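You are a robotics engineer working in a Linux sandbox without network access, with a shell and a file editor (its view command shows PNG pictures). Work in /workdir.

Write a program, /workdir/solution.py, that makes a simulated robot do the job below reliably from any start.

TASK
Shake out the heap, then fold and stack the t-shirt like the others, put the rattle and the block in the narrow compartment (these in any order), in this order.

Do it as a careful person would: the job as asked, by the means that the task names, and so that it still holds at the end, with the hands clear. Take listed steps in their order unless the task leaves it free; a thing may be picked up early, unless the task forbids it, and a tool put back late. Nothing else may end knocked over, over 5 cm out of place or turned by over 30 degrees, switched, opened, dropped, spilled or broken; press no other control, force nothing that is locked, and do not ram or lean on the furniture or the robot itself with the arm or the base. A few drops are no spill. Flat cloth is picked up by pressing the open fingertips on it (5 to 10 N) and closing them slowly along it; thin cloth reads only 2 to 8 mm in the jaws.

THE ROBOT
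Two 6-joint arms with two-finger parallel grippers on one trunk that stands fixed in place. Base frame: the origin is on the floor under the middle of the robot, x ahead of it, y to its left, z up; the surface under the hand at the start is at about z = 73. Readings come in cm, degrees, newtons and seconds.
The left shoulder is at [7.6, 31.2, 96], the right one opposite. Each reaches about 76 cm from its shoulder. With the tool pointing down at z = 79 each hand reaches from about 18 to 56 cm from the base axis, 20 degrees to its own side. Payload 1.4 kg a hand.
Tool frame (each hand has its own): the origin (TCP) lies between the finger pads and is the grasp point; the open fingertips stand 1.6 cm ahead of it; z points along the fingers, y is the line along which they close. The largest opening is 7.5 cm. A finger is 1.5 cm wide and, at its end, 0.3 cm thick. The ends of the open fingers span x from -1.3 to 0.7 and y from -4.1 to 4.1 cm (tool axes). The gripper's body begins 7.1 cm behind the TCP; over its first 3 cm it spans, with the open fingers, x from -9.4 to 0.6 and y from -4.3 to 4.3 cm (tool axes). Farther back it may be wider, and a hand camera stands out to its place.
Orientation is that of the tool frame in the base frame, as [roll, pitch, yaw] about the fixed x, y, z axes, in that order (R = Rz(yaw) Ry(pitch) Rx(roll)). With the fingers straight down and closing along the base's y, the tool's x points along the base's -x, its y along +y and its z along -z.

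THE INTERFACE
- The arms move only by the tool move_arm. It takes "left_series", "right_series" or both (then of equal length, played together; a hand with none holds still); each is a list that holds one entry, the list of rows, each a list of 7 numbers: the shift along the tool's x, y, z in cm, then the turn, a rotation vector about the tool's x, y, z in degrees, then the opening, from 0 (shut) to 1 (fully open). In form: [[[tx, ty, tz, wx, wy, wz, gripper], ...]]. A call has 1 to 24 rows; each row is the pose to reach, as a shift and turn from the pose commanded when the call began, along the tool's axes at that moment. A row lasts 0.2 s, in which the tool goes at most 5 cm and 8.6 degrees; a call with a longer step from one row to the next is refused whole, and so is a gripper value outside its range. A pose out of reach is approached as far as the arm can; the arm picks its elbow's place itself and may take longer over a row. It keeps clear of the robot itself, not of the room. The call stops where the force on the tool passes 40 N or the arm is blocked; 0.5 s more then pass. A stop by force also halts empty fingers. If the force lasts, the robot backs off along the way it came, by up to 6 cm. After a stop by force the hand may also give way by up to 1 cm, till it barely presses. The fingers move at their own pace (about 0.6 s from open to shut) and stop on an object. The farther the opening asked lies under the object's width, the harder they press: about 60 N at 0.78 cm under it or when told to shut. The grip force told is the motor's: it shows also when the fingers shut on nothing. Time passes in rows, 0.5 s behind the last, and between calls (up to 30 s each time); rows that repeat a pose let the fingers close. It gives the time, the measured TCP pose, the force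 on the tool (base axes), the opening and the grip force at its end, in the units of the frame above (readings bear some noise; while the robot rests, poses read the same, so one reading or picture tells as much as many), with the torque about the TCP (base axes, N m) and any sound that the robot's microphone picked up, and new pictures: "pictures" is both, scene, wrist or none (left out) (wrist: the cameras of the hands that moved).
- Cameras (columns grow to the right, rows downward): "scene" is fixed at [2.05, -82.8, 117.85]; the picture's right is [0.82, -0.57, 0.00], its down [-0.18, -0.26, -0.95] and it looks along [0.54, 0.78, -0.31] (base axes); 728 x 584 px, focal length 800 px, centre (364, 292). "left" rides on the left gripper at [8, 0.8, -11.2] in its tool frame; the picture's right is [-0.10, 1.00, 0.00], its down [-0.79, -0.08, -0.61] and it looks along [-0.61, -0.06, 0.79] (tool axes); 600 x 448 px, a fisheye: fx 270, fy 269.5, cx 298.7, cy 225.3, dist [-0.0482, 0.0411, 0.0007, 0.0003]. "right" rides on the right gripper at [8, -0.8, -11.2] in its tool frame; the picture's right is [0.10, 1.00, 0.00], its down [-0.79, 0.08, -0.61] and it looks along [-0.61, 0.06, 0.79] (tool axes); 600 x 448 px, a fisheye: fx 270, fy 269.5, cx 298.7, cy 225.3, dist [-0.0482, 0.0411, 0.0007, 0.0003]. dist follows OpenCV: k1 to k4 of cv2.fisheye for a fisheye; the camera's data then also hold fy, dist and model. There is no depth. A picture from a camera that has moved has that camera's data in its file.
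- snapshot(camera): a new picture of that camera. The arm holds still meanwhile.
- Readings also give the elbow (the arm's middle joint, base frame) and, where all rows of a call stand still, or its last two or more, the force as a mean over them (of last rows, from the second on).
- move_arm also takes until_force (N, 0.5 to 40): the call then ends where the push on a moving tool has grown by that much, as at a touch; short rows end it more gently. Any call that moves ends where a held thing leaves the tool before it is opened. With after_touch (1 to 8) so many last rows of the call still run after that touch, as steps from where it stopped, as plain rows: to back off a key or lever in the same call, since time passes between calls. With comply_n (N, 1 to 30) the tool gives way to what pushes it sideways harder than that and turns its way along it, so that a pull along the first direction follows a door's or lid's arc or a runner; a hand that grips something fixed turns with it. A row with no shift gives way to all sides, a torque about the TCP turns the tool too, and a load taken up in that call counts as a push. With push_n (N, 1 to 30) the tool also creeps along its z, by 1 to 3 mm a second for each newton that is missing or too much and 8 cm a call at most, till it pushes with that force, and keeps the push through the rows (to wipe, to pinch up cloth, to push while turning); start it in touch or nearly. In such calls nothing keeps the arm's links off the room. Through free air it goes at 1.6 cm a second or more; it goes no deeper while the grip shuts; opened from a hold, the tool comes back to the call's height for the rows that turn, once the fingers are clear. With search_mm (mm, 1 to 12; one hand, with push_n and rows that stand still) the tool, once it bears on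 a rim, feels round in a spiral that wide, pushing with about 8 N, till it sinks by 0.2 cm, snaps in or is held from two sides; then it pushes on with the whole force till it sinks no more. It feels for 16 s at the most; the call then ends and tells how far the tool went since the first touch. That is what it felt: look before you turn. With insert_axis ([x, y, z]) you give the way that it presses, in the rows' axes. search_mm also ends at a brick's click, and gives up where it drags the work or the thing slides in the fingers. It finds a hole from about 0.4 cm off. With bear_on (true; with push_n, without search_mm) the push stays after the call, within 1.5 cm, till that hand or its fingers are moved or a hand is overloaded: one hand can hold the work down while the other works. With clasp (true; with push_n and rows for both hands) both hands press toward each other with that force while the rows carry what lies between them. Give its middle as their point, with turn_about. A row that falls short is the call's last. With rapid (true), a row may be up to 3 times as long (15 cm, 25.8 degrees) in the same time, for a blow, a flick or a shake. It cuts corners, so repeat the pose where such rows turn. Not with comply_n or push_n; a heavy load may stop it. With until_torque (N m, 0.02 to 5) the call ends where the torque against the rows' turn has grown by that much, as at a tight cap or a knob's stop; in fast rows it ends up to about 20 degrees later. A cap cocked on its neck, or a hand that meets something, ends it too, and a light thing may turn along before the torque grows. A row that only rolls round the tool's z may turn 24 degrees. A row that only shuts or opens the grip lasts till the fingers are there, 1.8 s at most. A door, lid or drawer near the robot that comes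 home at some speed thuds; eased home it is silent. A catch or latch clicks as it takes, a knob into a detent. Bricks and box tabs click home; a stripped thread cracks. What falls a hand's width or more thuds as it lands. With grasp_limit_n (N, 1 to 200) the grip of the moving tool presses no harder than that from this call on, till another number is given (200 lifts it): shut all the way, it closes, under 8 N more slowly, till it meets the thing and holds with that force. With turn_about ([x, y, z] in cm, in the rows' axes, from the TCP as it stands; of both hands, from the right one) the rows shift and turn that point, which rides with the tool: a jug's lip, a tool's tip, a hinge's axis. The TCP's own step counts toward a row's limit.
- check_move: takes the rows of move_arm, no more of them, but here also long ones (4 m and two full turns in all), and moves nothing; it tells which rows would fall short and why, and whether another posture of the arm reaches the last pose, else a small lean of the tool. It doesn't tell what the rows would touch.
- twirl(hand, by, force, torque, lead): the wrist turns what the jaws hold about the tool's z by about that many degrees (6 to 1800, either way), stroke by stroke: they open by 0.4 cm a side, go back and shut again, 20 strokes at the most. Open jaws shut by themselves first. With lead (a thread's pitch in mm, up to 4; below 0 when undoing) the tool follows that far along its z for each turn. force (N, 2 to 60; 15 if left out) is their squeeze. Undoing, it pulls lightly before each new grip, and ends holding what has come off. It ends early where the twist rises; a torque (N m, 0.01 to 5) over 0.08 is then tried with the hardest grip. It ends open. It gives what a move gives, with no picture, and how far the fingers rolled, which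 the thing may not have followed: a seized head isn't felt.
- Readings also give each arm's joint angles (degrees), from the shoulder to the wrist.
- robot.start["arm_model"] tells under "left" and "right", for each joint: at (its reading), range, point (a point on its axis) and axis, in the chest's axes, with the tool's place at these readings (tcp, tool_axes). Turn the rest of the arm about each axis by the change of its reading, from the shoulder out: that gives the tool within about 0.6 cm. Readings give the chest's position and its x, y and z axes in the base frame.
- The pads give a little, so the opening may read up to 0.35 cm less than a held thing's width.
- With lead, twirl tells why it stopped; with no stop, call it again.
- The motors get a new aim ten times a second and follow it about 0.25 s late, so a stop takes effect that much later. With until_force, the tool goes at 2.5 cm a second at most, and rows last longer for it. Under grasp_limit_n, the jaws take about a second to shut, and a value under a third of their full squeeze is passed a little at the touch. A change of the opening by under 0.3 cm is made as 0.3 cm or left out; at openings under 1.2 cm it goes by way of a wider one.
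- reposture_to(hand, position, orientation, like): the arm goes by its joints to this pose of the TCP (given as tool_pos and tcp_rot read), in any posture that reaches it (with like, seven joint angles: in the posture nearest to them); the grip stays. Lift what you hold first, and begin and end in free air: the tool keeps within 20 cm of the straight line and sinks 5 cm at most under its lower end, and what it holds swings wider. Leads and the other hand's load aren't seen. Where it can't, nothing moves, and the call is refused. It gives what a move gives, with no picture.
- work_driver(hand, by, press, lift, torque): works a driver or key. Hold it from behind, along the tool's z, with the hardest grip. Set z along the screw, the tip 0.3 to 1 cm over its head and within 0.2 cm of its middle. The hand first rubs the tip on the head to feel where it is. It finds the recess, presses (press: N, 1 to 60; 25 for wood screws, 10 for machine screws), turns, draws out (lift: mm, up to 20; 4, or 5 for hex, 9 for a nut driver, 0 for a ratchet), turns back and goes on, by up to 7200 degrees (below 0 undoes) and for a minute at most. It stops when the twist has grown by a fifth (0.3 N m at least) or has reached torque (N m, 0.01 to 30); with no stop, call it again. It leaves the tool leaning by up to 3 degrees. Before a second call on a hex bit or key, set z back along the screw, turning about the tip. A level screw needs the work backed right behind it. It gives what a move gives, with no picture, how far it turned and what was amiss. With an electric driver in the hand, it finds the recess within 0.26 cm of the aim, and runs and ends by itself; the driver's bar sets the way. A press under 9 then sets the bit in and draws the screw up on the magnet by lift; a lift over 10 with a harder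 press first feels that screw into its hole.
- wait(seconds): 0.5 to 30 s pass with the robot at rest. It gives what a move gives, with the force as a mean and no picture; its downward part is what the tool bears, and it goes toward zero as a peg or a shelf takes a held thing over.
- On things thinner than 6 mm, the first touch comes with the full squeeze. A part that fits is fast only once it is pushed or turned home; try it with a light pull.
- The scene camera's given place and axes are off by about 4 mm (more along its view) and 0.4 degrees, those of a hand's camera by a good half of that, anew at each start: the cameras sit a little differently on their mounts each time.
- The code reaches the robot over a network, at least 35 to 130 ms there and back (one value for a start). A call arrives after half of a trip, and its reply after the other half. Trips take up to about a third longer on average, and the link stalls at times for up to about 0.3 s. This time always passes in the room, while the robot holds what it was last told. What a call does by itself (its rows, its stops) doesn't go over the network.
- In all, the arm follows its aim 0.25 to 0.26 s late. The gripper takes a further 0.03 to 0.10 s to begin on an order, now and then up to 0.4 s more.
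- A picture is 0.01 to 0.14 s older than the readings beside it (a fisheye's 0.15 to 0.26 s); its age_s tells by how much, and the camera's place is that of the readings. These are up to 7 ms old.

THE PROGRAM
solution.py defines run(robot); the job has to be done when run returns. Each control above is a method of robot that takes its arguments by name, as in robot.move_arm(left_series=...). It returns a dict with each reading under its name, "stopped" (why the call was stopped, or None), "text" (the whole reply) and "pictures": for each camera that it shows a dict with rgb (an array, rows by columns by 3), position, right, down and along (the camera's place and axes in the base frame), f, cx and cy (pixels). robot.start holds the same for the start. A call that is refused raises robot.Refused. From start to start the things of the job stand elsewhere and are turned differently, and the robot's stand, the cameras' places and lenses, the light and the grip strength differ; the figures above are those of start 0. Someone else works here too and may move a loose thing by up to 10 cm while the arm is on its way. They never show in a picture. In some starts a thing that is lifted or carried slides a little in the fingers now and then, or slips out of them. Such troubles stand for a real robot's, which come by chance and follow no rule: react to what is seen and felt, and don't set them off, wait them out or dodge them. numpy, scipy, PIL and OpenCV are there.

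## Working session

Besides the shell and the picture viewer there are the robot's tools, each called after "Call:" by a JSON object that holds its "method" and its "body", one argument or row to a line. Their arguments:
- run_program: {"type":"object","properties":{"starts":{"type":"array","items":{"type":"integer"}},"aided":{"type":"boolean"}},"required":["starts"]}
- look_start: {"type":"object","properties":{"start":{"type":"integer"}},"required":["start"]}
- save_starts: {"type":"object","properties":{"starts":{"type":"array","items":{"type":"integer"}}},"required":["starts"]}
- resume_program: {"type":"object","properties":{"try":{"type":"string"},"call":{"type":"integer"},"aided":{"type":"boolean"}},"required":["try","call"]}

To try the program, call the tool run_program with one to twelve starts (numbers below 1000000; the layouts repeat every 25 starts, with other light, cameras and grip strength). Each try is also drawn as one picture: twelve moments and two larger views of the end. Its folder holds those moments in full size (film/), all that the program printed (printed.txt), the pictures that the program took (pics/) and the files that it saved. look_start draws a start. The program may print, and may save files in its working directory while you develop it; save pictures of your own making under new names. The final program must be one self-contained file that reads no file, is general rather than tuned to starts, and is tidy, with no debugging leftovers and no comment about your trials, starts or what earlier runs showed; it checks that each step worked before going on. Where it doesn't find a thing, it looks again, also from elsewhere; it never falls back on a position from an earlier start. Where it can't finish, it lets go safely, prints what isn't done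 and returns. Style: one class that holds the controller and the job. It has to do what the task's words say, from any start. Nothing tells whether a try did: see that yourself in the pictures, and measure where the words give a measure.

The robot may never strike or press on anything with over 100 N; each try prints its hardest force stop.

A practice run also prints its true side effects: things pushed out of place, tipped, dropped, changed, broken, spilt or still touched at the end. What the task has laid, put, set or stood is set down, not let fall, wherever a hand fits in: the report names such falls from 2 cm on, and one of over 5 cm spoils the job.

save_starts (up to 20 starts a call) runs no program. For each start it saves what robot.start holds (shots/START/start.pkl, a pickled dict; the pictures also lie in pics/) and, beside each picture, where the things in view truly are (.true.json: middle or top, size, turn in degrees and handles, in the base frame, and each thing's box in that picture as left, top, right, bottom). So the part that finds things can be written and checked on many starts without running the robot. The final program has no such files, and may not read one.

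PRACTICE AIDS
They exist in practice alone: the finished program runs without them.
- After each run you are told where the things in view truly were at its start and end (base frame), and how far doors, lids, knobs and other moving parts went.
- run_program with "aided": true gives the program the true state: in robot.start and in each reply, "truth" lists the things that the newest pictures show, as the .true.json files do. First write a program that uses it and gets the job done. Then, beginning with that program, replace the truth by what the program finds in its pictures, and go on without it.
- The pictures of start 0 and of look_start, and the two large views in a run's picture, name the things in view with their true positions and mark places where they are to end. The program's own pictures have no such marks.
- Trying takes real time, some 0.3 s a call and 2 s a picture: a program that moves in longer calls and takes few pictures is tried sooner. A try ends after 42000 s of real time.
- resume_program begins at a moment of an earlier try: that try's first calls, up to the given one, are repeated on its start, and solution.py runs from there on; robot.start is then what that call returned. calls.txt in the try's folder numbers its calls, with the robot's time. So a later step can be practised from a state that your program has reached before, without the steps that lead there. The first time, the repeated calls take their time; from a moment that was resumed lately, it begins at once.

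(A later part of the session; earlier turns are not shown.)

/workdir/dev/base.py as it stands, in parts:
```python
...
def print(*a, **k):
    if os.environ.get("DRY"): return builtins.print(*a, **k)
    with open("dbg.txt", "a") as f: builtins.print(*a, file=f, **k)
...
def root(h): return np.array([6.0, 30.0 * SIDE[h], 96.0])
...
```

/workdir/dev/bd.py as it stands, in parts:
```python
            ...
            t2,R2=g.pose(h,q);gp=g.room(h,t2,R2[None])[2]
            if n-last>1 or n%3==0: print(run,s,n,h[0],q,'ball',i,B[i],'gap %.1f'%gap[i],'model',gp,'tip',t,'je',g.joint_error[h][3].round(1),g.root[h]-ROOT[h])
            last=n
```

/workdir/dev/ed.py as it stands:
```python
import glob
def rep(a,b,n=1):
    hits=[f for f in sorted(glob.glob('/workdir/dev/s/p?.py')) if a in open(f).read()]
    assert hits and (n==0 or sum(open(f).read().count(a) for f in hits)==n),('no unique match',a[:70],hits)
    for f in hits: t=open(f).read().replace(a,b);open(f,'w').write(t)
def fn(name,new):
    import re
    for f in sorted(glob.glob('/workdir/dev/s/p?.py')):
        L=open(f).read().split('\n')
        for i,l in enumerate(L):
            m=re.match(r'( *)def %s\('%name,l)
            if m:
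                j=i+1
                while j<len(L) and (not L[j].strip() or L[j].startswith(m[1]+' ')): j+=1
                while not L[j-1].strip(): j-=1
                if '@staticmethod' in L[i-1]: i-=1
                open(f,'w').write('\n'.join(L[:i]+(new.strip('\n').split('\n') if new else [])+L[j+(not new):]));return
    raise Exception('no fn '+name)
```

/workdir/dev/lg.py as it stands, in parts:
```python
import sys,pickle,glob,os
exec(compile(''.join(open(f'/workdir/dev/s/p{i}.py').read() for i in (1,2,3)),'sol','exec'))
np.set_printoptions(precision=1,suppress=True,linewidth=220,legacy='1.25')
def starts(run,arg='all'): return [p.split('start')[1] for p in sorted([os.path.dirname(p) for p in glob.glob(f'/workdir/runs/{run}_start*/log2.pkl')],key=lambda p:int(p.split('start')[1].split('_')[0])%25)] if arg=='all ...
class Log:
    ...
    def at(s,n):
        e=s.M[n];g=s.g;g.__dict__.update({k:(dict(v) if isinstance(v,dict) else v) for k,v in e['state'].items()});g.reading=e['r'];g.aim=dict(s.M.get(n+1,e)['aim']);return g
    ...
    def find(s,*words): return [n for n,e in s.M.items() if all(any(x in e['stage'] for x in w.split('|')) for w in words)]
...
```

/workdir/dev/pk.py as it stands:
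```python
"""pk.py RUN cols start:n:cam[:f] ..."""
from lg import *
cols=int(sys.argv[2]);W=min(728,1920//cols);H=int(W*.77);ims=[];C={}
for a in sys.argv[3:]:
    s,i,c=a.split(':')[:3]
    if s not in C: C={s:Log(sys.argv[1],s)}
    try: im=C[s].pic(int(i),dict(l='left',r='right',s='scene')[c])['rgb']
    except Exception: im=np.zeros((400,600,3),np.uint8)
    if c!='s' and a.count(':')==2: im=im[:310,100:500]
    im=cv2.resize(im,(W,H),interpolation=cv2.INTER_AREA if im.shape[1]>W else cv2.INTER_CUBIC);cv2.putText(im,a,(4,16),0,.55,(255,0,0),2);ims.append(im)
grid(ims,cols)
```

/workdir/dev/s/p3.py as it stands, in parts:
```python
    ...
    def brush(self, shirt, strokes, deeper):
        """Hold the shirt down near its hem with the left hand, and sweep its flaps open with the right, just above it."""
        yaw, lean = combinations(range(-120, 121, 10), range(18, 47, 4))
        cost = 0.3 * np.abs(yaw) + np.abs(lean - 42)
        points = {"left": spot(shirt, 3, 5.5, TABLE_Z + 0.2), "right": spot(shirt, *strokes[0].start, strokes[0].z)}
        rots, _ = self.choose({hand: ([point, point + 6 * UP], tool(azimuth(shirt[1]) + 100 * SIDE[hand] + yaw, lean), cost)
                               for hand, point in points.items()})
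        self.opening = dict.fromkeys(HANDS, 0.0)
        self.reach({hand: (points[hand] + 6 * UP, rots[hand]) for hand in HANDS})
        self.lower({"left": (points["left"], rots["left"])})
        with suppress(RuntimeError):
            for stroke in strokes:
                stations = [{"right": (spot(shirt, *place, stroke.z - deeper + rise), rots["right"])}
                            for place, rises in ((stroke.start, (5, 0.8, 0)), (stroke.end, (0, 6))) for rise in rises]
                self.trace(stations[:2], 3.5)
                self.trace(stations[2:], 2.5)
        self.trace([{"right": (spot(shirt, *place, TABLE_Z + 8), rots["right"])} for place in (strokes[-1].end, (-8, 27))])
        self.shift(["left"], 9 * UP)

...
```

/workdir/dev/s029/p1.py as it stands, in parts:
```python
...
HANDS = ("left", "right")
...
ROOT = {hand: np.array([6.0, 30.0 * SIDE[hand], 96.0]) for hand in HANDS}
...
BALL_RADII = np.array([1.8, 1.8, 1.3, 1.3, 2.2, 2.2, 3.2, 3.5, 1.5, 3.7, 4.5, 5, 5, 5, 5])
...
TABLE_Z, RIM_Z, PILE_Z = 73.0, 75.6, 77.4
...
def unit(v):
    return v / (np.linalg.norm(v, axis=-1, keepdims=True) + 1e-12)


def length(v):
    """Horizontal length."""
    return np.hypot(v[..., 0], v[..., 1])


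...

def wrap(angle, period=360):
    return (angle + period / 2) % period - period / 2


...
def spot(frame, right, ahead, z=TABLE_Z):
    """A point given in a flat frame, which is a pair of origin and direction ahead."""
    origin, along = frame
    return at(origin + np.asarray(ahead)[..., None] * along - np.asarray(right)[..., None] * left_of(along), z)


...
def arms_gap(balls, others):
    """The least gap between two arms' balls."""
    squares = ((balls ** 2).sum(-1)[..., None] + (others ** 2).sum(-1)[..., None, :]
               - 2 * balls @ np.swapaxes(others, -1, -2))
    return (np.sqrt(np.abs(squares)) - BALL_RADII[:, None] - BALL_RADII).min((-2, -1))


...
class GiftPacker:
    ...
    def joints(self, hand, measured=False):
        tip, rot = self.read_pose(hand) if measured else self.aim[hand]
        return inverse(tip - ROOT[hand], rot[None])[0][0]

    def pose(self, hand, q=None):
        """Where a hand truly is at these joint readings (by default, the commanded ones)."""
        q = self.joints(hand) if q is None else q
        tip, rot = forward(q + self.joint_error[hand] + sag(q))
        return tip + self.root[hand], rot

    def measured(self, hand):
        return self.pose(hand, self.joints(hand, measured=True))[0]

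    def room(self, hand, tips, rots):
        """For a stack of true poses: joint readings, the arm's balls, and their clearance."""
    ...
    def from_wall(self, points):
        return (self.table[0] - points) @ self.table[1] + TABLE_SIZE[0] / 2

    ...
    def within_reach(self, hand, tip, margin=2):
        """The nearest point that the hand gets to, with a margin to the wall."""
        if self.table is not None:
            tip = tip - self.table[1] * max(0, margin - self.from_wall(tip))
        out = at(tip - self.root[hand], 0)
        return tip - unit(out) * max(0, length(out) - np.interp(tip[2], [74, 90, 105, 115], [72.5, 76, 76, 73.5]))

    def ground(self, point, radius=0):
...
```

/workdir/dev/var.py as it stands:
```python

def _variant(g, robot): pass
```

```bash
cd /workdir/dev; python - <<'E'
import sys; sys.path.insert(0,'/workdir/dev')
from lg import *
L=Log('029','83')
for n in (76,77):
    g=L.at(n);B={h:g.room(h,*[(lambda p:p[0])(g.pose(h,g.joints(h,True))),g.pose(h,g.joints(h,True))[1][None]]) for h in HANDS}
    print(n,'gap',arms_gap(B['left'][1][0],B['right'][1][0]),'room',B['left'][2],B['right'][2]);print(' wall',g.from_wall(B['left'][1][0])-BALL_RADII);print(' z',B['left'][1][0][:,2]-BALL_RADII-73);print(' q',g.joints('left',True),g.joints('right',True))
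print(np.array(L.M[77]['kw']['left_series'][0]).round(2)); print(L.M[77]['r']['left_tool_pos'],L.M[77]['r']['clock']-L.M[76]['r']['clock'])
print(g.table,g.tray)
for run in ('024','025','026','027','028','029'):
  for s in starts(run):
    if int(s)%25 in (8,4,10,13):
      L=Log(run,s)
      for n in L.find('brush','lower')[:1]:
        g=L.at(n);B={h:g.room(h,g.pose(h,g.joints(h,True))[0],g.pose(h,g.joints(h,True))[1][None]) for h in HANDS};print(run,s,int(s)%25,g.measured('left'),'gap %.1f'%arms_gap(B['left'][1][0],B['right'][1][0]),B['left'][2],L.M[n]['r']['left_force'],g.joints('left',True))
E
python pk.py 029 2 83:77:l 83:75:r
```

```text
76 gap 4.888759423846606 room [4.7] [8.4]
 wall [28.6 28.6 28.9 28.8 31.6 31.6 33.5 36.9 42.  33.4 41.5 48.7 56.3 64.  74.4]
 z [ 9.1  8.9 16.8 16.6 13.7 13.4 14.5 16.8  5.2 20.7 19.8 22.4 25.5 28.6 24.6]
 q [-33.4  67.1  57.4  -0.3  -6.9 -11.1] [ 3.9 64.7 48.5 47.4 43.  60.7]
77 gap 5.6371942953972045 room [-0.7] [8.5]
 wall [28.7 28.7 29.3 29.2 31.9 31.9 33.9 37.4 41.9 34.1 42.2 48.8 56.  63.2 73.9]
 z [ 4.3  4.  12.  11.7  8.6  8.3  9.4 11.4 -0.2 15.5 14.2 17.9 22.  26.2 23.2]
 q [-33.6  72.5  60.  -10.9  -6.7 -11. ] [ 4.  64.6 48.6 47.3 43.  60.6]
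[[ 1.6 -0.2  1.1  0.  -0.   0.   0. ]
 [ 3.4 -0.4  2.4  0.  -0.   0.   0. ]
 [ 4.2 -0.5  2.9  0.  -0.   0.   0. ]
 [ 4.6 -0.5  3.1  0.  -0.   0.   0. ]
 [ 4.9 -0.6  3.4  0.  -0.   0.   0. ]
 [ 5.7 -0.7  3.4  0.  -0.   0.   0. ]
 [ 7.1 -1.   3.5  0.  -0.   0.   0. ]
 [ 8.  -1.1  3.6  0.  -0.   0.   0. ]]
[61.61, -8.26, 75.57] 2.8000000000000114
(array([ 31.9, -41.1,   0. ]), array([ 0.7, -0.7, -0. ])) (array([ 15.7, -60.3,   0. ]), array([ 0.6, -0.8, -0. ]))
024 54 4 [56.7 -9.3 73.6] gap 4.9 [-0.] [0.2, -0.3, 4.8] [-37.6  64.2  75.1 -13.8  -2.9  -6.3]
024 58 8 [61.9 -9.1 73.6] gap 4.9 [0.2] [4.2, -2.1, 3.1] [-33.8  77.5  46.1   5.4  -6.6 -10. ]
024 60 10 [57.1 -9.1 73.4] gap 5.1 [-0.1] [0.3, -0.4, 4.0] [-35.5  66.1  71.3  -8.2  -6.   -2.6]
025 63 13 [56.2 -4.9 73.5] gap 5.1 [0.2] [-1.8, 0.1, 4.4] [-34.1  58.4  86.9 -19.   -4.7  -5.6]
026 54 4 [58.  -9.6 73.7] gap 4.9 [-0.] [-1.9, 1.3, 4.3] [-36.7  66.8  69.3 -10.5  -4.5  -8.1]
026 58 8 [59.7 -8.5 73.6] gap 5.2 [0.1] [-0.5, 0.1, 3.7] [-34.1  71.1  59.8  -1.8  -8.1 -11.8]
027 85 10 [ 56.5 -10.1  73.5] gap 5.3 [-0.] [-0.4, -0.4, 4.1] [-37.3  66.7  69.4  -6.5  -2.6   0.1]
027 88 13 [54.4 -4.2 73.4] gap 5.5 [0.1] [-0.4, 0.3, 3.6] [-35.   55.2  93.7 -22.6  -2.6  -3.1]
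028 79 4 [57.7 -9.5 73.5] gap 5.0 [-0.1] [-1.9, 1.5, 4.7] [-37.3  65.7  71.8 -12.   -2.   -4.9]
028 85 10 [ 57.3 -11.   73.4] gap 5.4 [0.] [0.0, -0.1, 3.8] [-37.2  69.4  63.6  -3.4  -3.3  -0.4]
029 83 8 [62.1 -8.9 74.6] gap 5.6 [-0.7] [1.0, 0.4, -1.1] [-33.6  72.5  60.  -10.9  -6.7 -11. ]
029 85 10 [58.2 -9.8 73.4] gap 5.3 [0.1] [-0.5, -0.1, 3.9] [-35.   69.9  62.2  -1.7  -7.8  -4.9]
```

View /tmp/v.png

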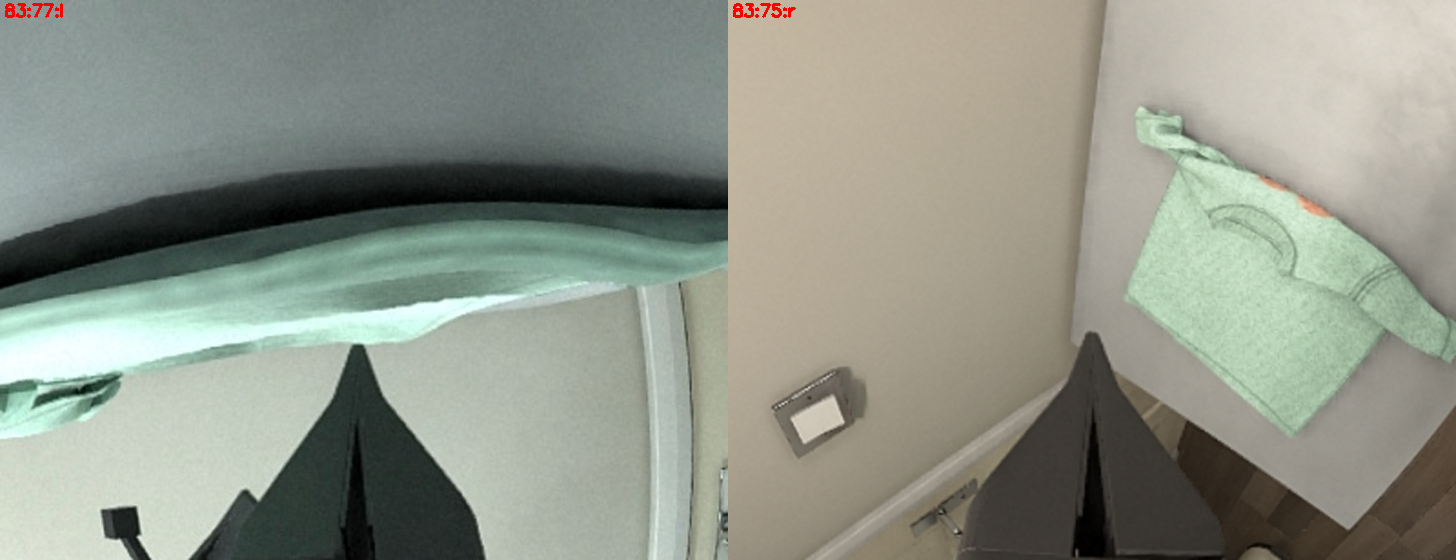

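```bash
cd /workdir/dev; cat > /tmp/e.py <<'E'
import sys; sys.path.insert(0,'/workdir/dev')
from ed import *
rep('''        out = at(tip - self.root[hand], 0)
        return tip - unit(out) * max(0, length(out) - np.interp(tip[2], [74, 90, 105, 115], [72.5, 76, 76, 73.5]))
''','''        return nearer(tip, self.root[hand], np.interp(tip[2], [74, 90, 105, 115], [72.5, 76, 76, 73.5]))
''')
rep('''def wrap(angle, period=360):''','''def nearer(point, middle, radius):
    """The point, drawn level toward a middle till it lies within a radius of it."""
    return point - unit(at(point - middle, 0)) * max(0, length(point - middle) - radius)


def wrap(angle, period=360):''')
rep('''        points = {"left": spot(shirt, 3, 5.5, TABLE_Z + 0.2), "right": spot(shirt, *strokes[0].start, strokes[0].z)}
''','''        points = {"left": nearer(spot(shirt, 3, 5.5, TABLE_Z + 0.2), ROOT["left"], 65.5),
                  "right": spot(shirt, *strokes[0].start, strokes[0].z)}
''')
E
python /tmp/e.py; cat dall.sh; (time bash dall.sh) 2>&1 | tail -32 | cut -c1-220
```

```text
export OMP_NUM_THREADS=1 OPENBLAS_NUM_THREADS=1; cd /workdir/dev
sed "s#/tmp/v.png#/tmp/v1.png#" dry2.py > /tmp/dry2a.py
python /tmp/dry2a.py "[4,6,8,9,10,13,15,19,20,16]" > /tmp/a.txt & python dry2.py "[0,1,2,3,5,7,11,12,14,17,18,21,22,23,24]" > /tmp/b.txt; wait; cat /tmp/a.txt /tmp/b.txt
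python -c "
import cv2,numpy as np;cv2.imwrite('/tmp/v.png',np.vstack([cv2.imread('/tmp/v1.png'),cv2.imread('/tmp/v.png')]))"
4 a 225 T 385+22 toys 4 fold=5/10,g5.3 stack=20/30,g5.3 lay=12:51/6:19 
6 a 220 T 421+24 toys 5 fold=5/10,g5.1 stack=0/10,g4.9 lay=6:48/0:17 
8 a 215 T 422+22 toys 4 fold=4/10,g5.4 stack=0/5,g5.4 lay=6:48/0:17 
9 a 220 T 403+22 toys 5 fold=4/10,g5.3 stack=0/5,g5.5 lay=0:41/0:18 
10 a 225 T 420+22 toys 4 fold=5/10,g5.2 stack=5/10,g3.5 lay=6:47/0:6 
13 a 225 T 390+20 toys 4 fold=4/10,g5.1 stack=0/25,g5.1 lay=6:44/0:29 
15 a 225 T 397+21 toys 4 fold=5/10,g5.2 stack=5/15,g4.2 lay=6:47/0:13 
19 a 225 T 419+20 toys 4 fold=5/10,g5.2 stack=5/10,g4.7 lay=5:47/0:14 
20 a 215 T 414+21 toys 4 fold=5/10,g5.2 stack=0/5,g5.4 lay=6:48/0:17 
16 a 180 T 387+20 toys 4 fold=0/0,g7.5 stack=0/0,g7.8 lay=6:40/15:35 
0 a 170 T 432+25 toys 6 fold=0/0,g7.1 stack=0/0,g8.0 lay=0:34/11:24 
1 a 170 T 422+25 toys 6 fold=0/0,g7.1 stack=0/0,g7.1 lay=3:38/0:29 
2 a 180 T 437+25 toys 6 fold=0/0,g7.5 stack=0/0,g7.8 lay=0:34/11:24 
3 a 180 T 426+23 toys 5 fold=0/0,g7.8 stack=0/0,g7.5 lay=0:34/11:25 
5 a 180 T 435+23 toys 6 fold=0/0,g7.5 stack=0/0,g7.8 lay=0:34/0:34 
7 a 180 T 433+23 toys 6 fold=0/0,g7.5 stack=0/0,g7.8 lay=0:34/0:33 
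11 a 175 T 407+23 toys 6 fold=0/0,g7.8 stack=0/0,g7.7 lay=0:34/12:23 
12 a 175 T 413+22 toys 5 fold=0/0,g7.8 stack=0/0,g7.9 lay=0:34/12:24 
14 a 180 T 427+22 toys 6 fold=0/0,g7.8 stack=0/0,g7.5 lay=0:34/0:34 
17 a 170 T 411+23 toys 5 fold=0/0,g7.8 stack=0/0,g7.1 lay=0:34/0:29 
18 a 180 T 421+23 toys 4 fold=0/0,g7.7 stack=0/0,g7.5 lay=0:34/0:34 
21 a 180 T 428+23 toys 6 fold=0/0,g7.5 stack=0/0,g7.8 lay=0:34/0:34 
22 a 180 T 414+22 toys 5 fold=0/0,g7.5 stack=0/0,g7.8 lay=6:40/12:23 
23 a 170 T 407+22 toys 5 fold=5/0,g6.8 stack=0/0,g7.9 lay=0:34/0:34 
24 a 180 T 417+23 toys 4 fold=0/0,g7.5 stack=0/0,g7.8 lay=0:34/0:34 

real	5m47.981s
user	9m14.517s
sys	0m4.294s
```

```bash
cd /workdir/dev; grep -c "nearer" s/p1.py s/p3.py; cp -r s s030; bash build.sh wrap.py var.py; df -h /workdir | tail -1
```

```text
s/p1.py:2
s/p3.py:2
1650 ../solution.py
/dev/vda        252G  6.0G   76G   8% /
```

Call:
{"method": "run_program", "body": {
  "starts": [100,103,104,105,107,108,111,112,114,115,117,118],
  "aided": true
}}

```text
start 100: the program ran to its end; ended at 455 s after 238 calls; force stops 0; side effects: none; picture: runs/030_start100/film.png
truly, at the start (base frame, cm): green baby t-shirt middle [44.4, 3.1, 75.3], its own corners (two of the hem, then the upper outer ends) [[35.4, 2.1, 73.2], [41.7, -4.5, 74.5], [49.0, -6.2, 74.1], [41.9, 13.6, 73.1]], the middle of its top edge [54.7, -1.3, 74.5], 24% lying open; rattle middle [42.5, 17.4, 74.6], turned -37.0 degrees; narrow compartment top [62.3, -28.6, 73.6], turned -84.0 degrees; block middle [57.9, 27.3, 74.9], turned 166.0 degrees; folded baby t-shirt middle [44.7, -30.8, 76.6], turned -83.0 degrees; folded baby t-shirt middle [45.2, -29.9, 74.6], turned -86.0 degrees; wooden gift tray middle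 [49.5, -29.9, 74.3], turned -84.0 degrees
truly, at the end (base frame, cm): green baby t-shirt middle [43.1, -30.4, 79.0], its own corners (two of the hem, then the upper outer ends) [[50.7, -27.6, 79.3], [49.3, -31.1, 78.5], [49.4, -29.9, 78.5], [41.8, -31.1, 78.8]], the middle of its top edge [52.4, -29.3, 78.0], 27% lying open; rattle middle [62.0, -32.0, 75.2], turned -85.0 degrees; narrow compartment top [61.5, -28.1, 73.6], turned -85.0 degrees; block middle [60.6, -21.8, 75.5], turned 110.0 degrees; folded baby t-shirt middle [43.9, -30.1, 76.6], turned -84.0 degrees
truly, parts that move: light switch rocker turns from -7 (shut) to 7 (open) degrees: -7 at the start, -7 to -7 on the way, -7 at the end

start 103: the program ran to its end; ended at 423 s after 218 calls; force stops 0; side effects: none; picture: runs/030_start103/film.png
truly, at the start (base frame, cm): green baby t-shirt middle [30.7, -10.5, 75.3], its own corners (two of the hem, then the upper outer ends) [[21.6, -10.7, 73.2], [27.3, -17.8, 74.5], [34.4, -20.2, 74.1], [29.3, 0.1, 73.1]], the middle of its top edge [40.6, -15.9, 74.5], 24% lying open; rattle middle [40.9, 24.5, 74.6], turned 109.0 degrees; narrow compartment top [55.1, -43.7, 73.6], turned -85.0 degrees; block middle [29.3, 21.2, 74.9], turned 170.0 degrees; folded baby t-shirt middle [37.4, -45.6, 76.6], turned -84.0 degrees; folded baby t-shirt middle [37.9, -44.8, 74.6], turned -86.0 degrees; wooden gift tray middle [42.2, -44.8, 74.3], turned -85.0 degrees
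truly, at the end (base frame, cm): green baby t-shirt middle [36.9, -45.6, 79.0], its own corners (two of the hem, then the upper outer ends) [[45.5, -42.8, 78.9], [40.0, -49.5, 78.5], [42.9, -41.9, 79.7], [36.0, -44.1, 78.1]], the middle of its top edge [46.8, -45.0, 77.3], 29% lying open; rattle middle [54.7, -47.3, 75.2], turned -86.0 degrees; narrow compartment top [54.8, -43.4, 73.6], turned -86.0 degrees; block middle [54.0, -37.1, 75.5], turned -176.0 degrees; folded baby t-shirt middle [36.6, -45.2, 76.6], turned -84.0 degrees; folded baby t-shirt middle [37.6, -44.3, 74.6], turned -87.0 degrees; light switch rocker middle [68.6, 32.0, 114.3], turned to -7.0 degrees (shut -7.0, open 7.0); wooden gift tray middle [41.9, -44.3, 74.3], turned -86.0 degrees
truly, parts that move: light switch rocker turns from -7 (shut) to 7 (open) degrees: -7 at the start, -7 to -7 on the way, -7 at the end

start 104: the program ran to its end; ended at 373 s after 184 calls; force stops 0; side effects: none; picture: runs/030_start104/film.png
truly, at the start (base frame, cm): green baby t-shirt middle [35.3, -29.7, 75.3], its own corners (two of the hem, then the upper outer ends) [[26.6, -27.1, 73.2], [29.8, -35.7, 74.5], [35.8, -40.1, 74.1], [37.2, -19.2, 73.1]], the middle of its top edge [43.0, -38.0, 74.5], 24% lying open; rattle middle [70.5, -25.7, 74.6], turned -153.0 degrees; narrow compartment top [28.4, -63.4, 73.6], turned -127.0 degrees; block middle [71.0, 4.5, 74.9], turned -92.0 degrees; folded baby t-shirt middle [14.0, -53.0, 76.6], turned -126.0 degrees; folded baby t-shirt middle [15.0, -52.7, 74.6], turned -128.0 degrees; wooden gift tray middle [18.1, -55.6, 74.3], turned -127.0 degrees
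truly, at the end (base frame, cm): green baby t-shirt middle [14.1, -56.5, 78.9], its own corners (two of the hem, then the upper outer ends) [[22.1, -56.9, 78.8], [20.3, -62.0, 78.9], [19.5, -54.3, 79.6], [19.7, -58.3, 78.6]], the middle of its top edge [23.3, -58.0, 77.9], 28% lying open; rattle middle [30.9, -64.3, 75.2], turned 76.0 degrees; narrow compartment top [31.7, -60.9, 73.6], turned -104.0 degrees; block middle [33.7, -54.9, 75.5], turned 166.0 degrees; folded baby t-shirt middle [14.4, -56.9, 76.6], turned -104.0 degrees; folded baby t-shirt middle [14.9, -56.4, 74.6], turned -106.0 degrees; wooden gift tray middle [19.3, -57.7, 74.3], turned -104.0 degrees
truly, parts that move: light switch rocker turns from -7 (shut) to 7 (open) degrees: -7 at the start, -7 to -7 on the way, -7 at the end

start 105: the program ran to its end; ended at 454 s after 240 calls; force stops 0; side effects: none; picture: runs/030_start105/film.png
truly, at the start (base frame, cm): green baby t-shirt middle [48.0, -10.4, 75.3], its own corners (two of the hem, then the upper outer ends) [[39.3, -12.9, 73.2], [46.6, -18.3, 74.5], [54.1, -18.8, 74.1], [43.9, -0.5, 73.1]], the middle of its top edge [58.9, -13.1, 74.5], 24% lying open; rattle middle [55.7, 19.2, 74.6], turned -28.0 degrees; narrow compartment top [65.6, -50.8, 73.6], turned -101.0 degrees; block middle [40.2, 23.2, 74.9], turned 59.0 degrees; folded baby t-shirt middle [48.1, -47.8, 76.6], turned -100.0 degrees; folded baby t-shirt middle [48.6, -47.4, 74.6], turned -102.0 degrees
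truly, at the end (base frame, cm): green baby t-shirt middle [47.5, -46.6, 78.9], its own corners (two of the hem, then the upper outer ends) [[56.1, -46.0, 78.3], [52.1, -48.9, 78.8], [53.0, -44.4, 79.6], [48.1, -45.4, 78.1]], the middle of its top edge [57.1, -48.8, 78.1], 29% lying open; rattle middle [64.2, -54.0, 75.2], turned -101.0 degrees; narrow compartment top [65.0, -49.9, 73.6], turned -101.0 degrees; block middle [66.6, -44.1, 75.5], turned 3.0 degrees
truly, parts that move: light switch rocker turns from -7 (shut) to 7 (open) degrees: -7 at the start, -7 to -7 on the way, -7 at the end

start 107: the program ran to its end; ended at 466 s after 253 calls; force stops 0; side effects: none; picture: runs/030_start107/film.png
truly, at the start (base frame, cm): green baby t-shirt middle [41.3, -3.2, 75.3], its own corners (two of the hem, then the upper outer ends) [[32.3, -4.2, 73.2], [38.6, -10.8, 74.5], [45.9, -12.5, 74.1], [38.9, 7.3, 73.1]], the middle of its top edge [51.6, -7.6, 74.4], 24% lying open; rattle middle [31.7, 32.6, 74.6], turned 120.0 degrees; narrow compartment top [61.7, -35.4, 73.6], turned -92.0 degrees; block middle [43.2, 16.3, 74.9], turned -137.0 degrees; folded baby t-shirt middle [44.0, -35.3, 76.6], turned -91.0 degrees; folded baby t-shirt middle [44.6, -34.7, 74.6], turned -93.0 degrees; wooden gift tray middle [48.9, -35.0, 74.3], turned -92.0 degrees
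truly, at the end (base frame, cm): green baby t-shirt middle [43.1, -33.8, 78.9], its own corners (two of the hem, then the upper outer ends) [[50.5, -33.2, 78.7], [49.3, -37.6, 78.5], [48.6, -29.2, 79.4], [44.2, -35.1, 78.1]], the middle of its top edge [53.5, -34.3, 78.2], 29% lying open; rattle middle [60.9, -38.3, 75.2], turned -93.0 degrees; narrow compartment top [61.4, -34.8, 73.6], turned -93.0 degrees; block middle [61.5, -28.6, 75.5], turned -168.0 degrees; folded baby t-shirt middle [43.7, -34.1, 76.6], turned -92.0 degrees
truly, parts that move: light switch rocker turns from -7 (shut) to 7 (open) degrees: -7 at the start, -7 to -7 on the way, -7 at the end; door lever turns from 0 (shut) to 40 (open) degrees: -0 at the start, -0 to -0 on the way, -0 at the end
make_room: a move was stopped: stopped in row 4 (right hand): the held thing left the tool; the commanded pose is now the measured one
pack_toys: a move was stopped: stopped in row 4 (right hand): the held thing left the tool; the commanded pose is now the measured one

start 108: the program ran to its end; ended at 377 s after 206 calls; force stops 0; side effects: none; picture: runs/030_start108/film.png
truly, at the start (base frame, cm): green baby t-shirt middle [33.4, -42.1, 75.3], its own corners (two of the hem, then the upper outer ends) [[24.5, -40.2, 73.2], [28.5, -48.4, 74.5], [34.8, -52.4, 74.1], [34.4, -31.4, 73.1]], the middle of its top edge [41.8, -49.6, 74.5], 24% lying open; rattle middle [57.6, -0.3, 74.6], turned 117.0 degrees; narrow compartment top [23.4, -70.6, 73.6], turned -144.0 degrees; block middle [55.5, -15.6, 74.9], turned 109.0 degrees; folded baby t-shirt middle [12.6, -56.5, 76.6], turned -143.0 degrees; folded baby t-shirt middle [13.3, -56.6, 74.6], turned -145.0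 degrees; wooden gift tray middle [15.8, -60.2, 74.3], turned -144.0 degrees
truly, at the end (base frame, cm): green baby t-shirt middle [53.3, -19.5, 73.7], its own corners (two of the hem, then the upper outer ends) [[62.3, -6.4, 73.2], [69.4, -33.7, 73.7], [68.3, -30.2, 73.2], [33.7, -5.4, 74.6]], the middle of its top edge [55.6, -10.6, 73.2], 53% lying open; rattle middle [18.5, -73.5, 75.2], turned -151.0 degrees; narrow compartment top [21.3, -72.6, 73.6], turned -152.0 degrees; block middle [26.6, -69.0, 75.5], turned 28.0 degrees; folded baby t-shirt middle [12.7, -57.1, 76.6], turned -151.0 degrees
truly, parts that move: light switch rocker turns from -7 (shut) to 7 (open) degrees: -7 at the start, -7 to -7 on the way, -7 at the end
spread: the shirt does not lie open
spread: the shirt did not fall open
spread: the shirt did not fall open
Not done: folding and stacking the shirt neatly (the shirt did not fall open).

start 111: the program ran to its end; ended at 402 s after 206 calls; force stops 0; side effects: none; picture: runs/030_start111/film.png
truly, at the start (base frame, cm): green baby t-shirt middle [39.4, 13.1, 75.3], its own corners (two of the hem, then the upper outer ends) [[31.3, 9.0, 73.2], [39.6, 5.1, 74.5], [47.0, 6.0, 74.1], [33.4, 22.1, 73.1]], the middle of its top edge [50.6, 12.6, 74.5], 24% lying open; rattle middle [31.0, 39.5, 74.6], turned -40.0 degrees; narrow compartment top [58.3, -25.9, 73.6], turned -84.0 degrees; block middle [54.8, 29.7, 74.9], turned 136.0 degrees; folded baby t-shirt middle [40.7, -28.1, 76.6], turned -83.0 degrees; folded baby t-shirt middle [41.2, -27.2, 74.6], turned -86.0 degrees; wooden gift tray middle [45.5, -27.2, 74.3], turned -84.0 degrees
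truly, at the end (base frame, cm): green baby t-shirt middle [39.9, -27.4, 78.9], its own corners (two of the hem, then the upper outer ends) [[48.0, -24.7, 78.8], [43.2, -31.0, 79.0], [44.6, -23.4, 79.6], [40.8, -26.2, 78.2]], the middle of its top edge [49.9, -26.2, 77.9], 31% lying open; rattle middle [58.4, -29.1, 75.2], turned -83.0 degrees; narrow compartment top [58.3, -25.9, 73.6], turned -84.0 degrees; block middle [56.8, -18.9, 75.5], turned 112.0 degrees; folded baby t-shirt middle [40.7, -28.1, 76.6], turned -83.0 degrees
truly, parts that move: light switch rocker turns from -7 (shut) to 7 (open) degrees: -7 at the start, -7 to -7 on the way, -7 at the end

start 112: the program ran to its end; ended at 385 s after 215 calls; force stops 0; side effects: none; picture: runs/030_start112/film.png
truly, at the start (base frame, cm): green baby t-shirt middle [47.9, -0.1, 75.3], its own corners (two of the hem, then the upper outer ends) [[39.1, -2.3, 73.2], [46.2, -8.0, 74.5], [53.7, -8.7, 74.1], [44.1, 10.0, 73.1]], the middle of its top edge [58.7, -3.1, 74.5], 24% lying open; rattle middle [51.4, 37.2, 74.6], turned -173.0 degrees; narrow compartment top [65.9, -32.3, 73.6], turned -84.0 degrees; block middle [38.1, 42.5, 74.9], turned -71.0 degrees; folded baby t-shirt middle [48.3, -34.6, 76.6], turned -83.0 degrees; folded baby t-shirt middle [48.8, -33.7, 74.6], turned -85.0 degrees; wooden gift tray middle [53.1, -33.7, 74.3], turned -84.0 degrees
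truly, at the end (base frame, cm): green baby t-shirt middle [47.8, -34.2, 78.9], its own corners (two of the hem, then the upper outer ends) [[55.4, -31.8, 78.7], [52.8, -38.1, 78.6], [52.1, -28.0, 79.0], [51.3, -35.3, 78.1]], the middle of its top edge [58.4, -34.7, 77.7], 30% lying open; rattle middle [65.8, -35.3, 75.2], turned -83.0 degrees; narrow compartment top [65.8, -31.6, 73.6], turned -83.0 degrees; block middle [64.8, -25.2, 75.5], turned -172.0 degrees
truly, parts that move: light switch rocker turns from -7 (shut) to 7 (open) degrees: -7 at the start, -7 to -7 on the way, -7 at the end

start 114: the program ran to its end; ended at 440 s after 241 calls; force stops 0; side effects: none; picture: runs/030_start114/film.png
truly, at the start (base frame, cm): green baby t-shirt middle [35.7, -5.0, 75.3], its own corners (two of the hem, then the upper outer ends) [[27.2, -8.3, 73.2], [35.0, -13.0, 74.5], [42.5, -12.9, 74.1], [30.7, 4.5, 73.1]], the middle of its top edge [46.8, -6.8, 74.5], 24% lying open; rattle middle [34.6, 18.8, 74.6], turned -57.0 degrees; narrow compartment top [57.2, -48.5, 73.6], turned -110.0 degrees; block middle [28.5, 33.4, 74.9], turned -99.0 degrees; folded baby t-shirt middle [40.4, -42.6, 76.6], turned -109.0 degrees; folded baby t-shirt middle [40.7, -42.4, 74.6], turned -112.0 degrees; wooden gift tray middle [45.1, -44.0, 74.3], turned -110.0 degrees
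truly, at the end (base frame, cm): green baby t-shirt middle [39.2, -43.0, 78.9], its own corners (two of the hem, then the upper outer ends) [[47.4, -42.9, 78.8], [41.1, -47.1, 78.4], [45.4, -43.6, 78.5], [42.7, -43.0, 78.1]], the middle of its top edge [48.8, -47.5, 77.0], 31% lying open; rattle middle [54.9, -53.2, 75.2], turned 70.0 degrees; narrow compartment top [56.5, -48.6, 73.6], turned -111.0 degrees; block middle [58.5, -43.0, 75.5], turned 100.0 degrees; folded baby t-shirt middle [39.3, -43.2, 76.6], turned -112.0 degrees; light switch rocker middle [68.5, 42.0, 114.3], turned to -7.0 degrees (shut -7.0, open 7.0)
truly, parts that move: light switch rocker turns from -7 (shut) to 7 (open) degrees: -7 at the start, -7 to -7 on the way, -7 at the end

start 115: the program ran to its end; ended at 396 s after 197 calls; force stops 0; side effects: none; picture: runs/030_start115/film.png
truly, at the start (base frame, cm): green baby t-shirt middle [34.4, -34.5, 75.3], its own corners (two of the hem, then the upper outer ends) [[25.5, -32.8, 73.2], [29.6, -40.9, 74.5], [36.1, -44.7, 74.1], [35.2, -23.7, 73.1]], the middle of its top edge [43.0, -41.8, 74.5], 24% lying open; rattle middle [63.1, -6.3, 74.6], turned -94.0 degrees; narrow compartment top [21.3, -71.4, 73.6], turned -111.0 degrees; block middle [51.4, 4.5, 74.9], turned -53.0 degrees
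truly, at the end (base frame, cm): green baby t-shirt middle [3.9, -65.6, 79.1], its own corners (two of the hem, then the upper outer ends) [[10.2, -67.2, 78.8], [5.8, -69.9, 79.1], [10.8, -67.9, 78.3], [3.9, -65.3, 78.2]], the middle of its top edge [14.7, -67.5, 76.9], 30% lying open; rattle middle [21.3, -73.8, 75.2], turned 69.0 degrees; narrow compartment top [21.5, -71.7, 73.6], turned -112.0 degrees; block middle [24.2, -65.2, 75.5], turned -112.0 degrees
truly, parts that move: light switch rocker turns from -7 (shut) to 7 (open) degrees: -7 at the start, -7 to -7 on the way, -7 at the end

start 117: the program ran to its end; ended at 479 s after 238 calls; force stops 0; side effects: none; picture: runs/030_start117/film.png
truly, at the start (base frame, cm): green baby t-shirt middle [48.4, 0.1, 75.3], its own corners (two of the hem, then the upper outer ends) [[39.3, 0.2, 73.2], [44.9, -7.1, 74.5], [51.9, -9.7, 74.1], [47.3, 10.8, 73.1]], the middle of its top edge [58.1, -5.5, 74.5], 24% lying open; rattle middle [36.8, 30.0, 74.6], turned 152.0 degrees; narrow compartment top [66.0, -41.6, 73.6], turned -105.0 degrees; block middle [41.2, 45.6, 74.9], turned 61.0 degrees; folded baby t-shirt middle [48.8, -37.3, 76.6], turned -104.0 degrees; folded baby t-shirt middle [49.2, -36.9, 74.6], turned -107.0 degrees; wooden gift tray middle [53.6, -38.2, 74.3], turned -105.0 degrees
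truly, at the end (base frame, cm): green baby t-shirt middle [47.8, -38.6, 78.8], its own corners (two of the hem, then the upper outer ends) [[56.4, -38.5, 78.9], [52.7, -43.8, 78.5], [54.5, -37.8, 78.9], [52.1, -37.6, 78.3]], the middle of its top edge [57.2, -42.1, 77.7], 28% lying open; rattle middle [64.7, -46.2, 75.2], turned -105.0 degrees; narrow compartment top [65.4, -41.8, 73.6], turned -105.0 degrees; block middle [67.4, -36.4, 75.5], turned -75.0 degrees; folded baby t-shirt middle [48.1, -37.7, 76.6], turned -103.0 degrees; folded baby t-shirt middle [48.5, -37.4, 74.6], turned -106.0 degrees; wooden gift tray middle [52.9, -38.6, 74.3], turned -105.0 degrees
truly, parts that move: light switch rocker turns from -7 (shut) to 7 (open) degrees: -7 at the start, -7 to -7 on the way, -7 at the end
spread: the shirt did not fall open

start 118: the program ran to its end; ended at 425 s after 227 calls; force stops 0; side effects: none; picture: runs/030_start118/film.png
truly, at the start (base frame, cm): green baby t-shirt middle [47.2, 10.0, 75.3], its own corners (two of the hem, then the upper outer ends) [[38.1, 11.0, 73.2], [42.8, 3.2, 74.5], [49.6, -0.1, 74.1], [47.1, 20.8, 73.1]], the middle of its top edge [56.2, 3.4, 74.5], 24% lying open; rattle middle [49.8, 37.0, 74.6], turned 31.0 degrees; narrow compartment top [71.1, -21.1, 73.6], turned -93.0 degrees; block middle [31.7, 39.4, 74.9], turned 151.0 degrees; folded baby t-shirt middle [53.3, -20.6, 76.6], turned -92.0 degrees; folded baby t-shirt middle [53.9, -20.1, 74.6], turned -94.0 degrees; wooden gift tray middle [58.2, -20.5, 74.3], turned -93.0 degrees
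truly, at the end (base frame, cm): green baby t-shirt middle [52.0, -20.4, 78.9], its own corners (two of the hem, then the upper outer ends) [[60.4, -19.0, 78.6], [60.2, -24.7, 78.6], [57.2, -17.1, 78.9], [52.4, -20.7, 78.1]], the middle of its top edge [60.9, -21.4, 78.4], 28% lying open; rattle middle [70.6, -24.6, 75.2], turned -90.0 degrees; narrow compartment top [70.3, -20.7, 73.6], turned -90.0 degrees; block middle [70.7, -14.1, 75.5], turned 0.0 degrees; folded baby t-shirt middle [52.5, -21.0, 76.6], turned -89.0 degrees; folded baby t-shirt middle [53.2, -20.5, 74.6], turned -92.0 degrees; wooden gift tray middle [57.4, -20.6, 74.3], turned -90.0 degrees
truly, parts that move: light switch rocker turns from -7 (shut) to 7 (open) degrees: -7 at the start, -7 to -7 on the way, -7 at the end
```

```bash
cd /workdir/dev; python fv.py 030 all
```

```text
(no output)
```

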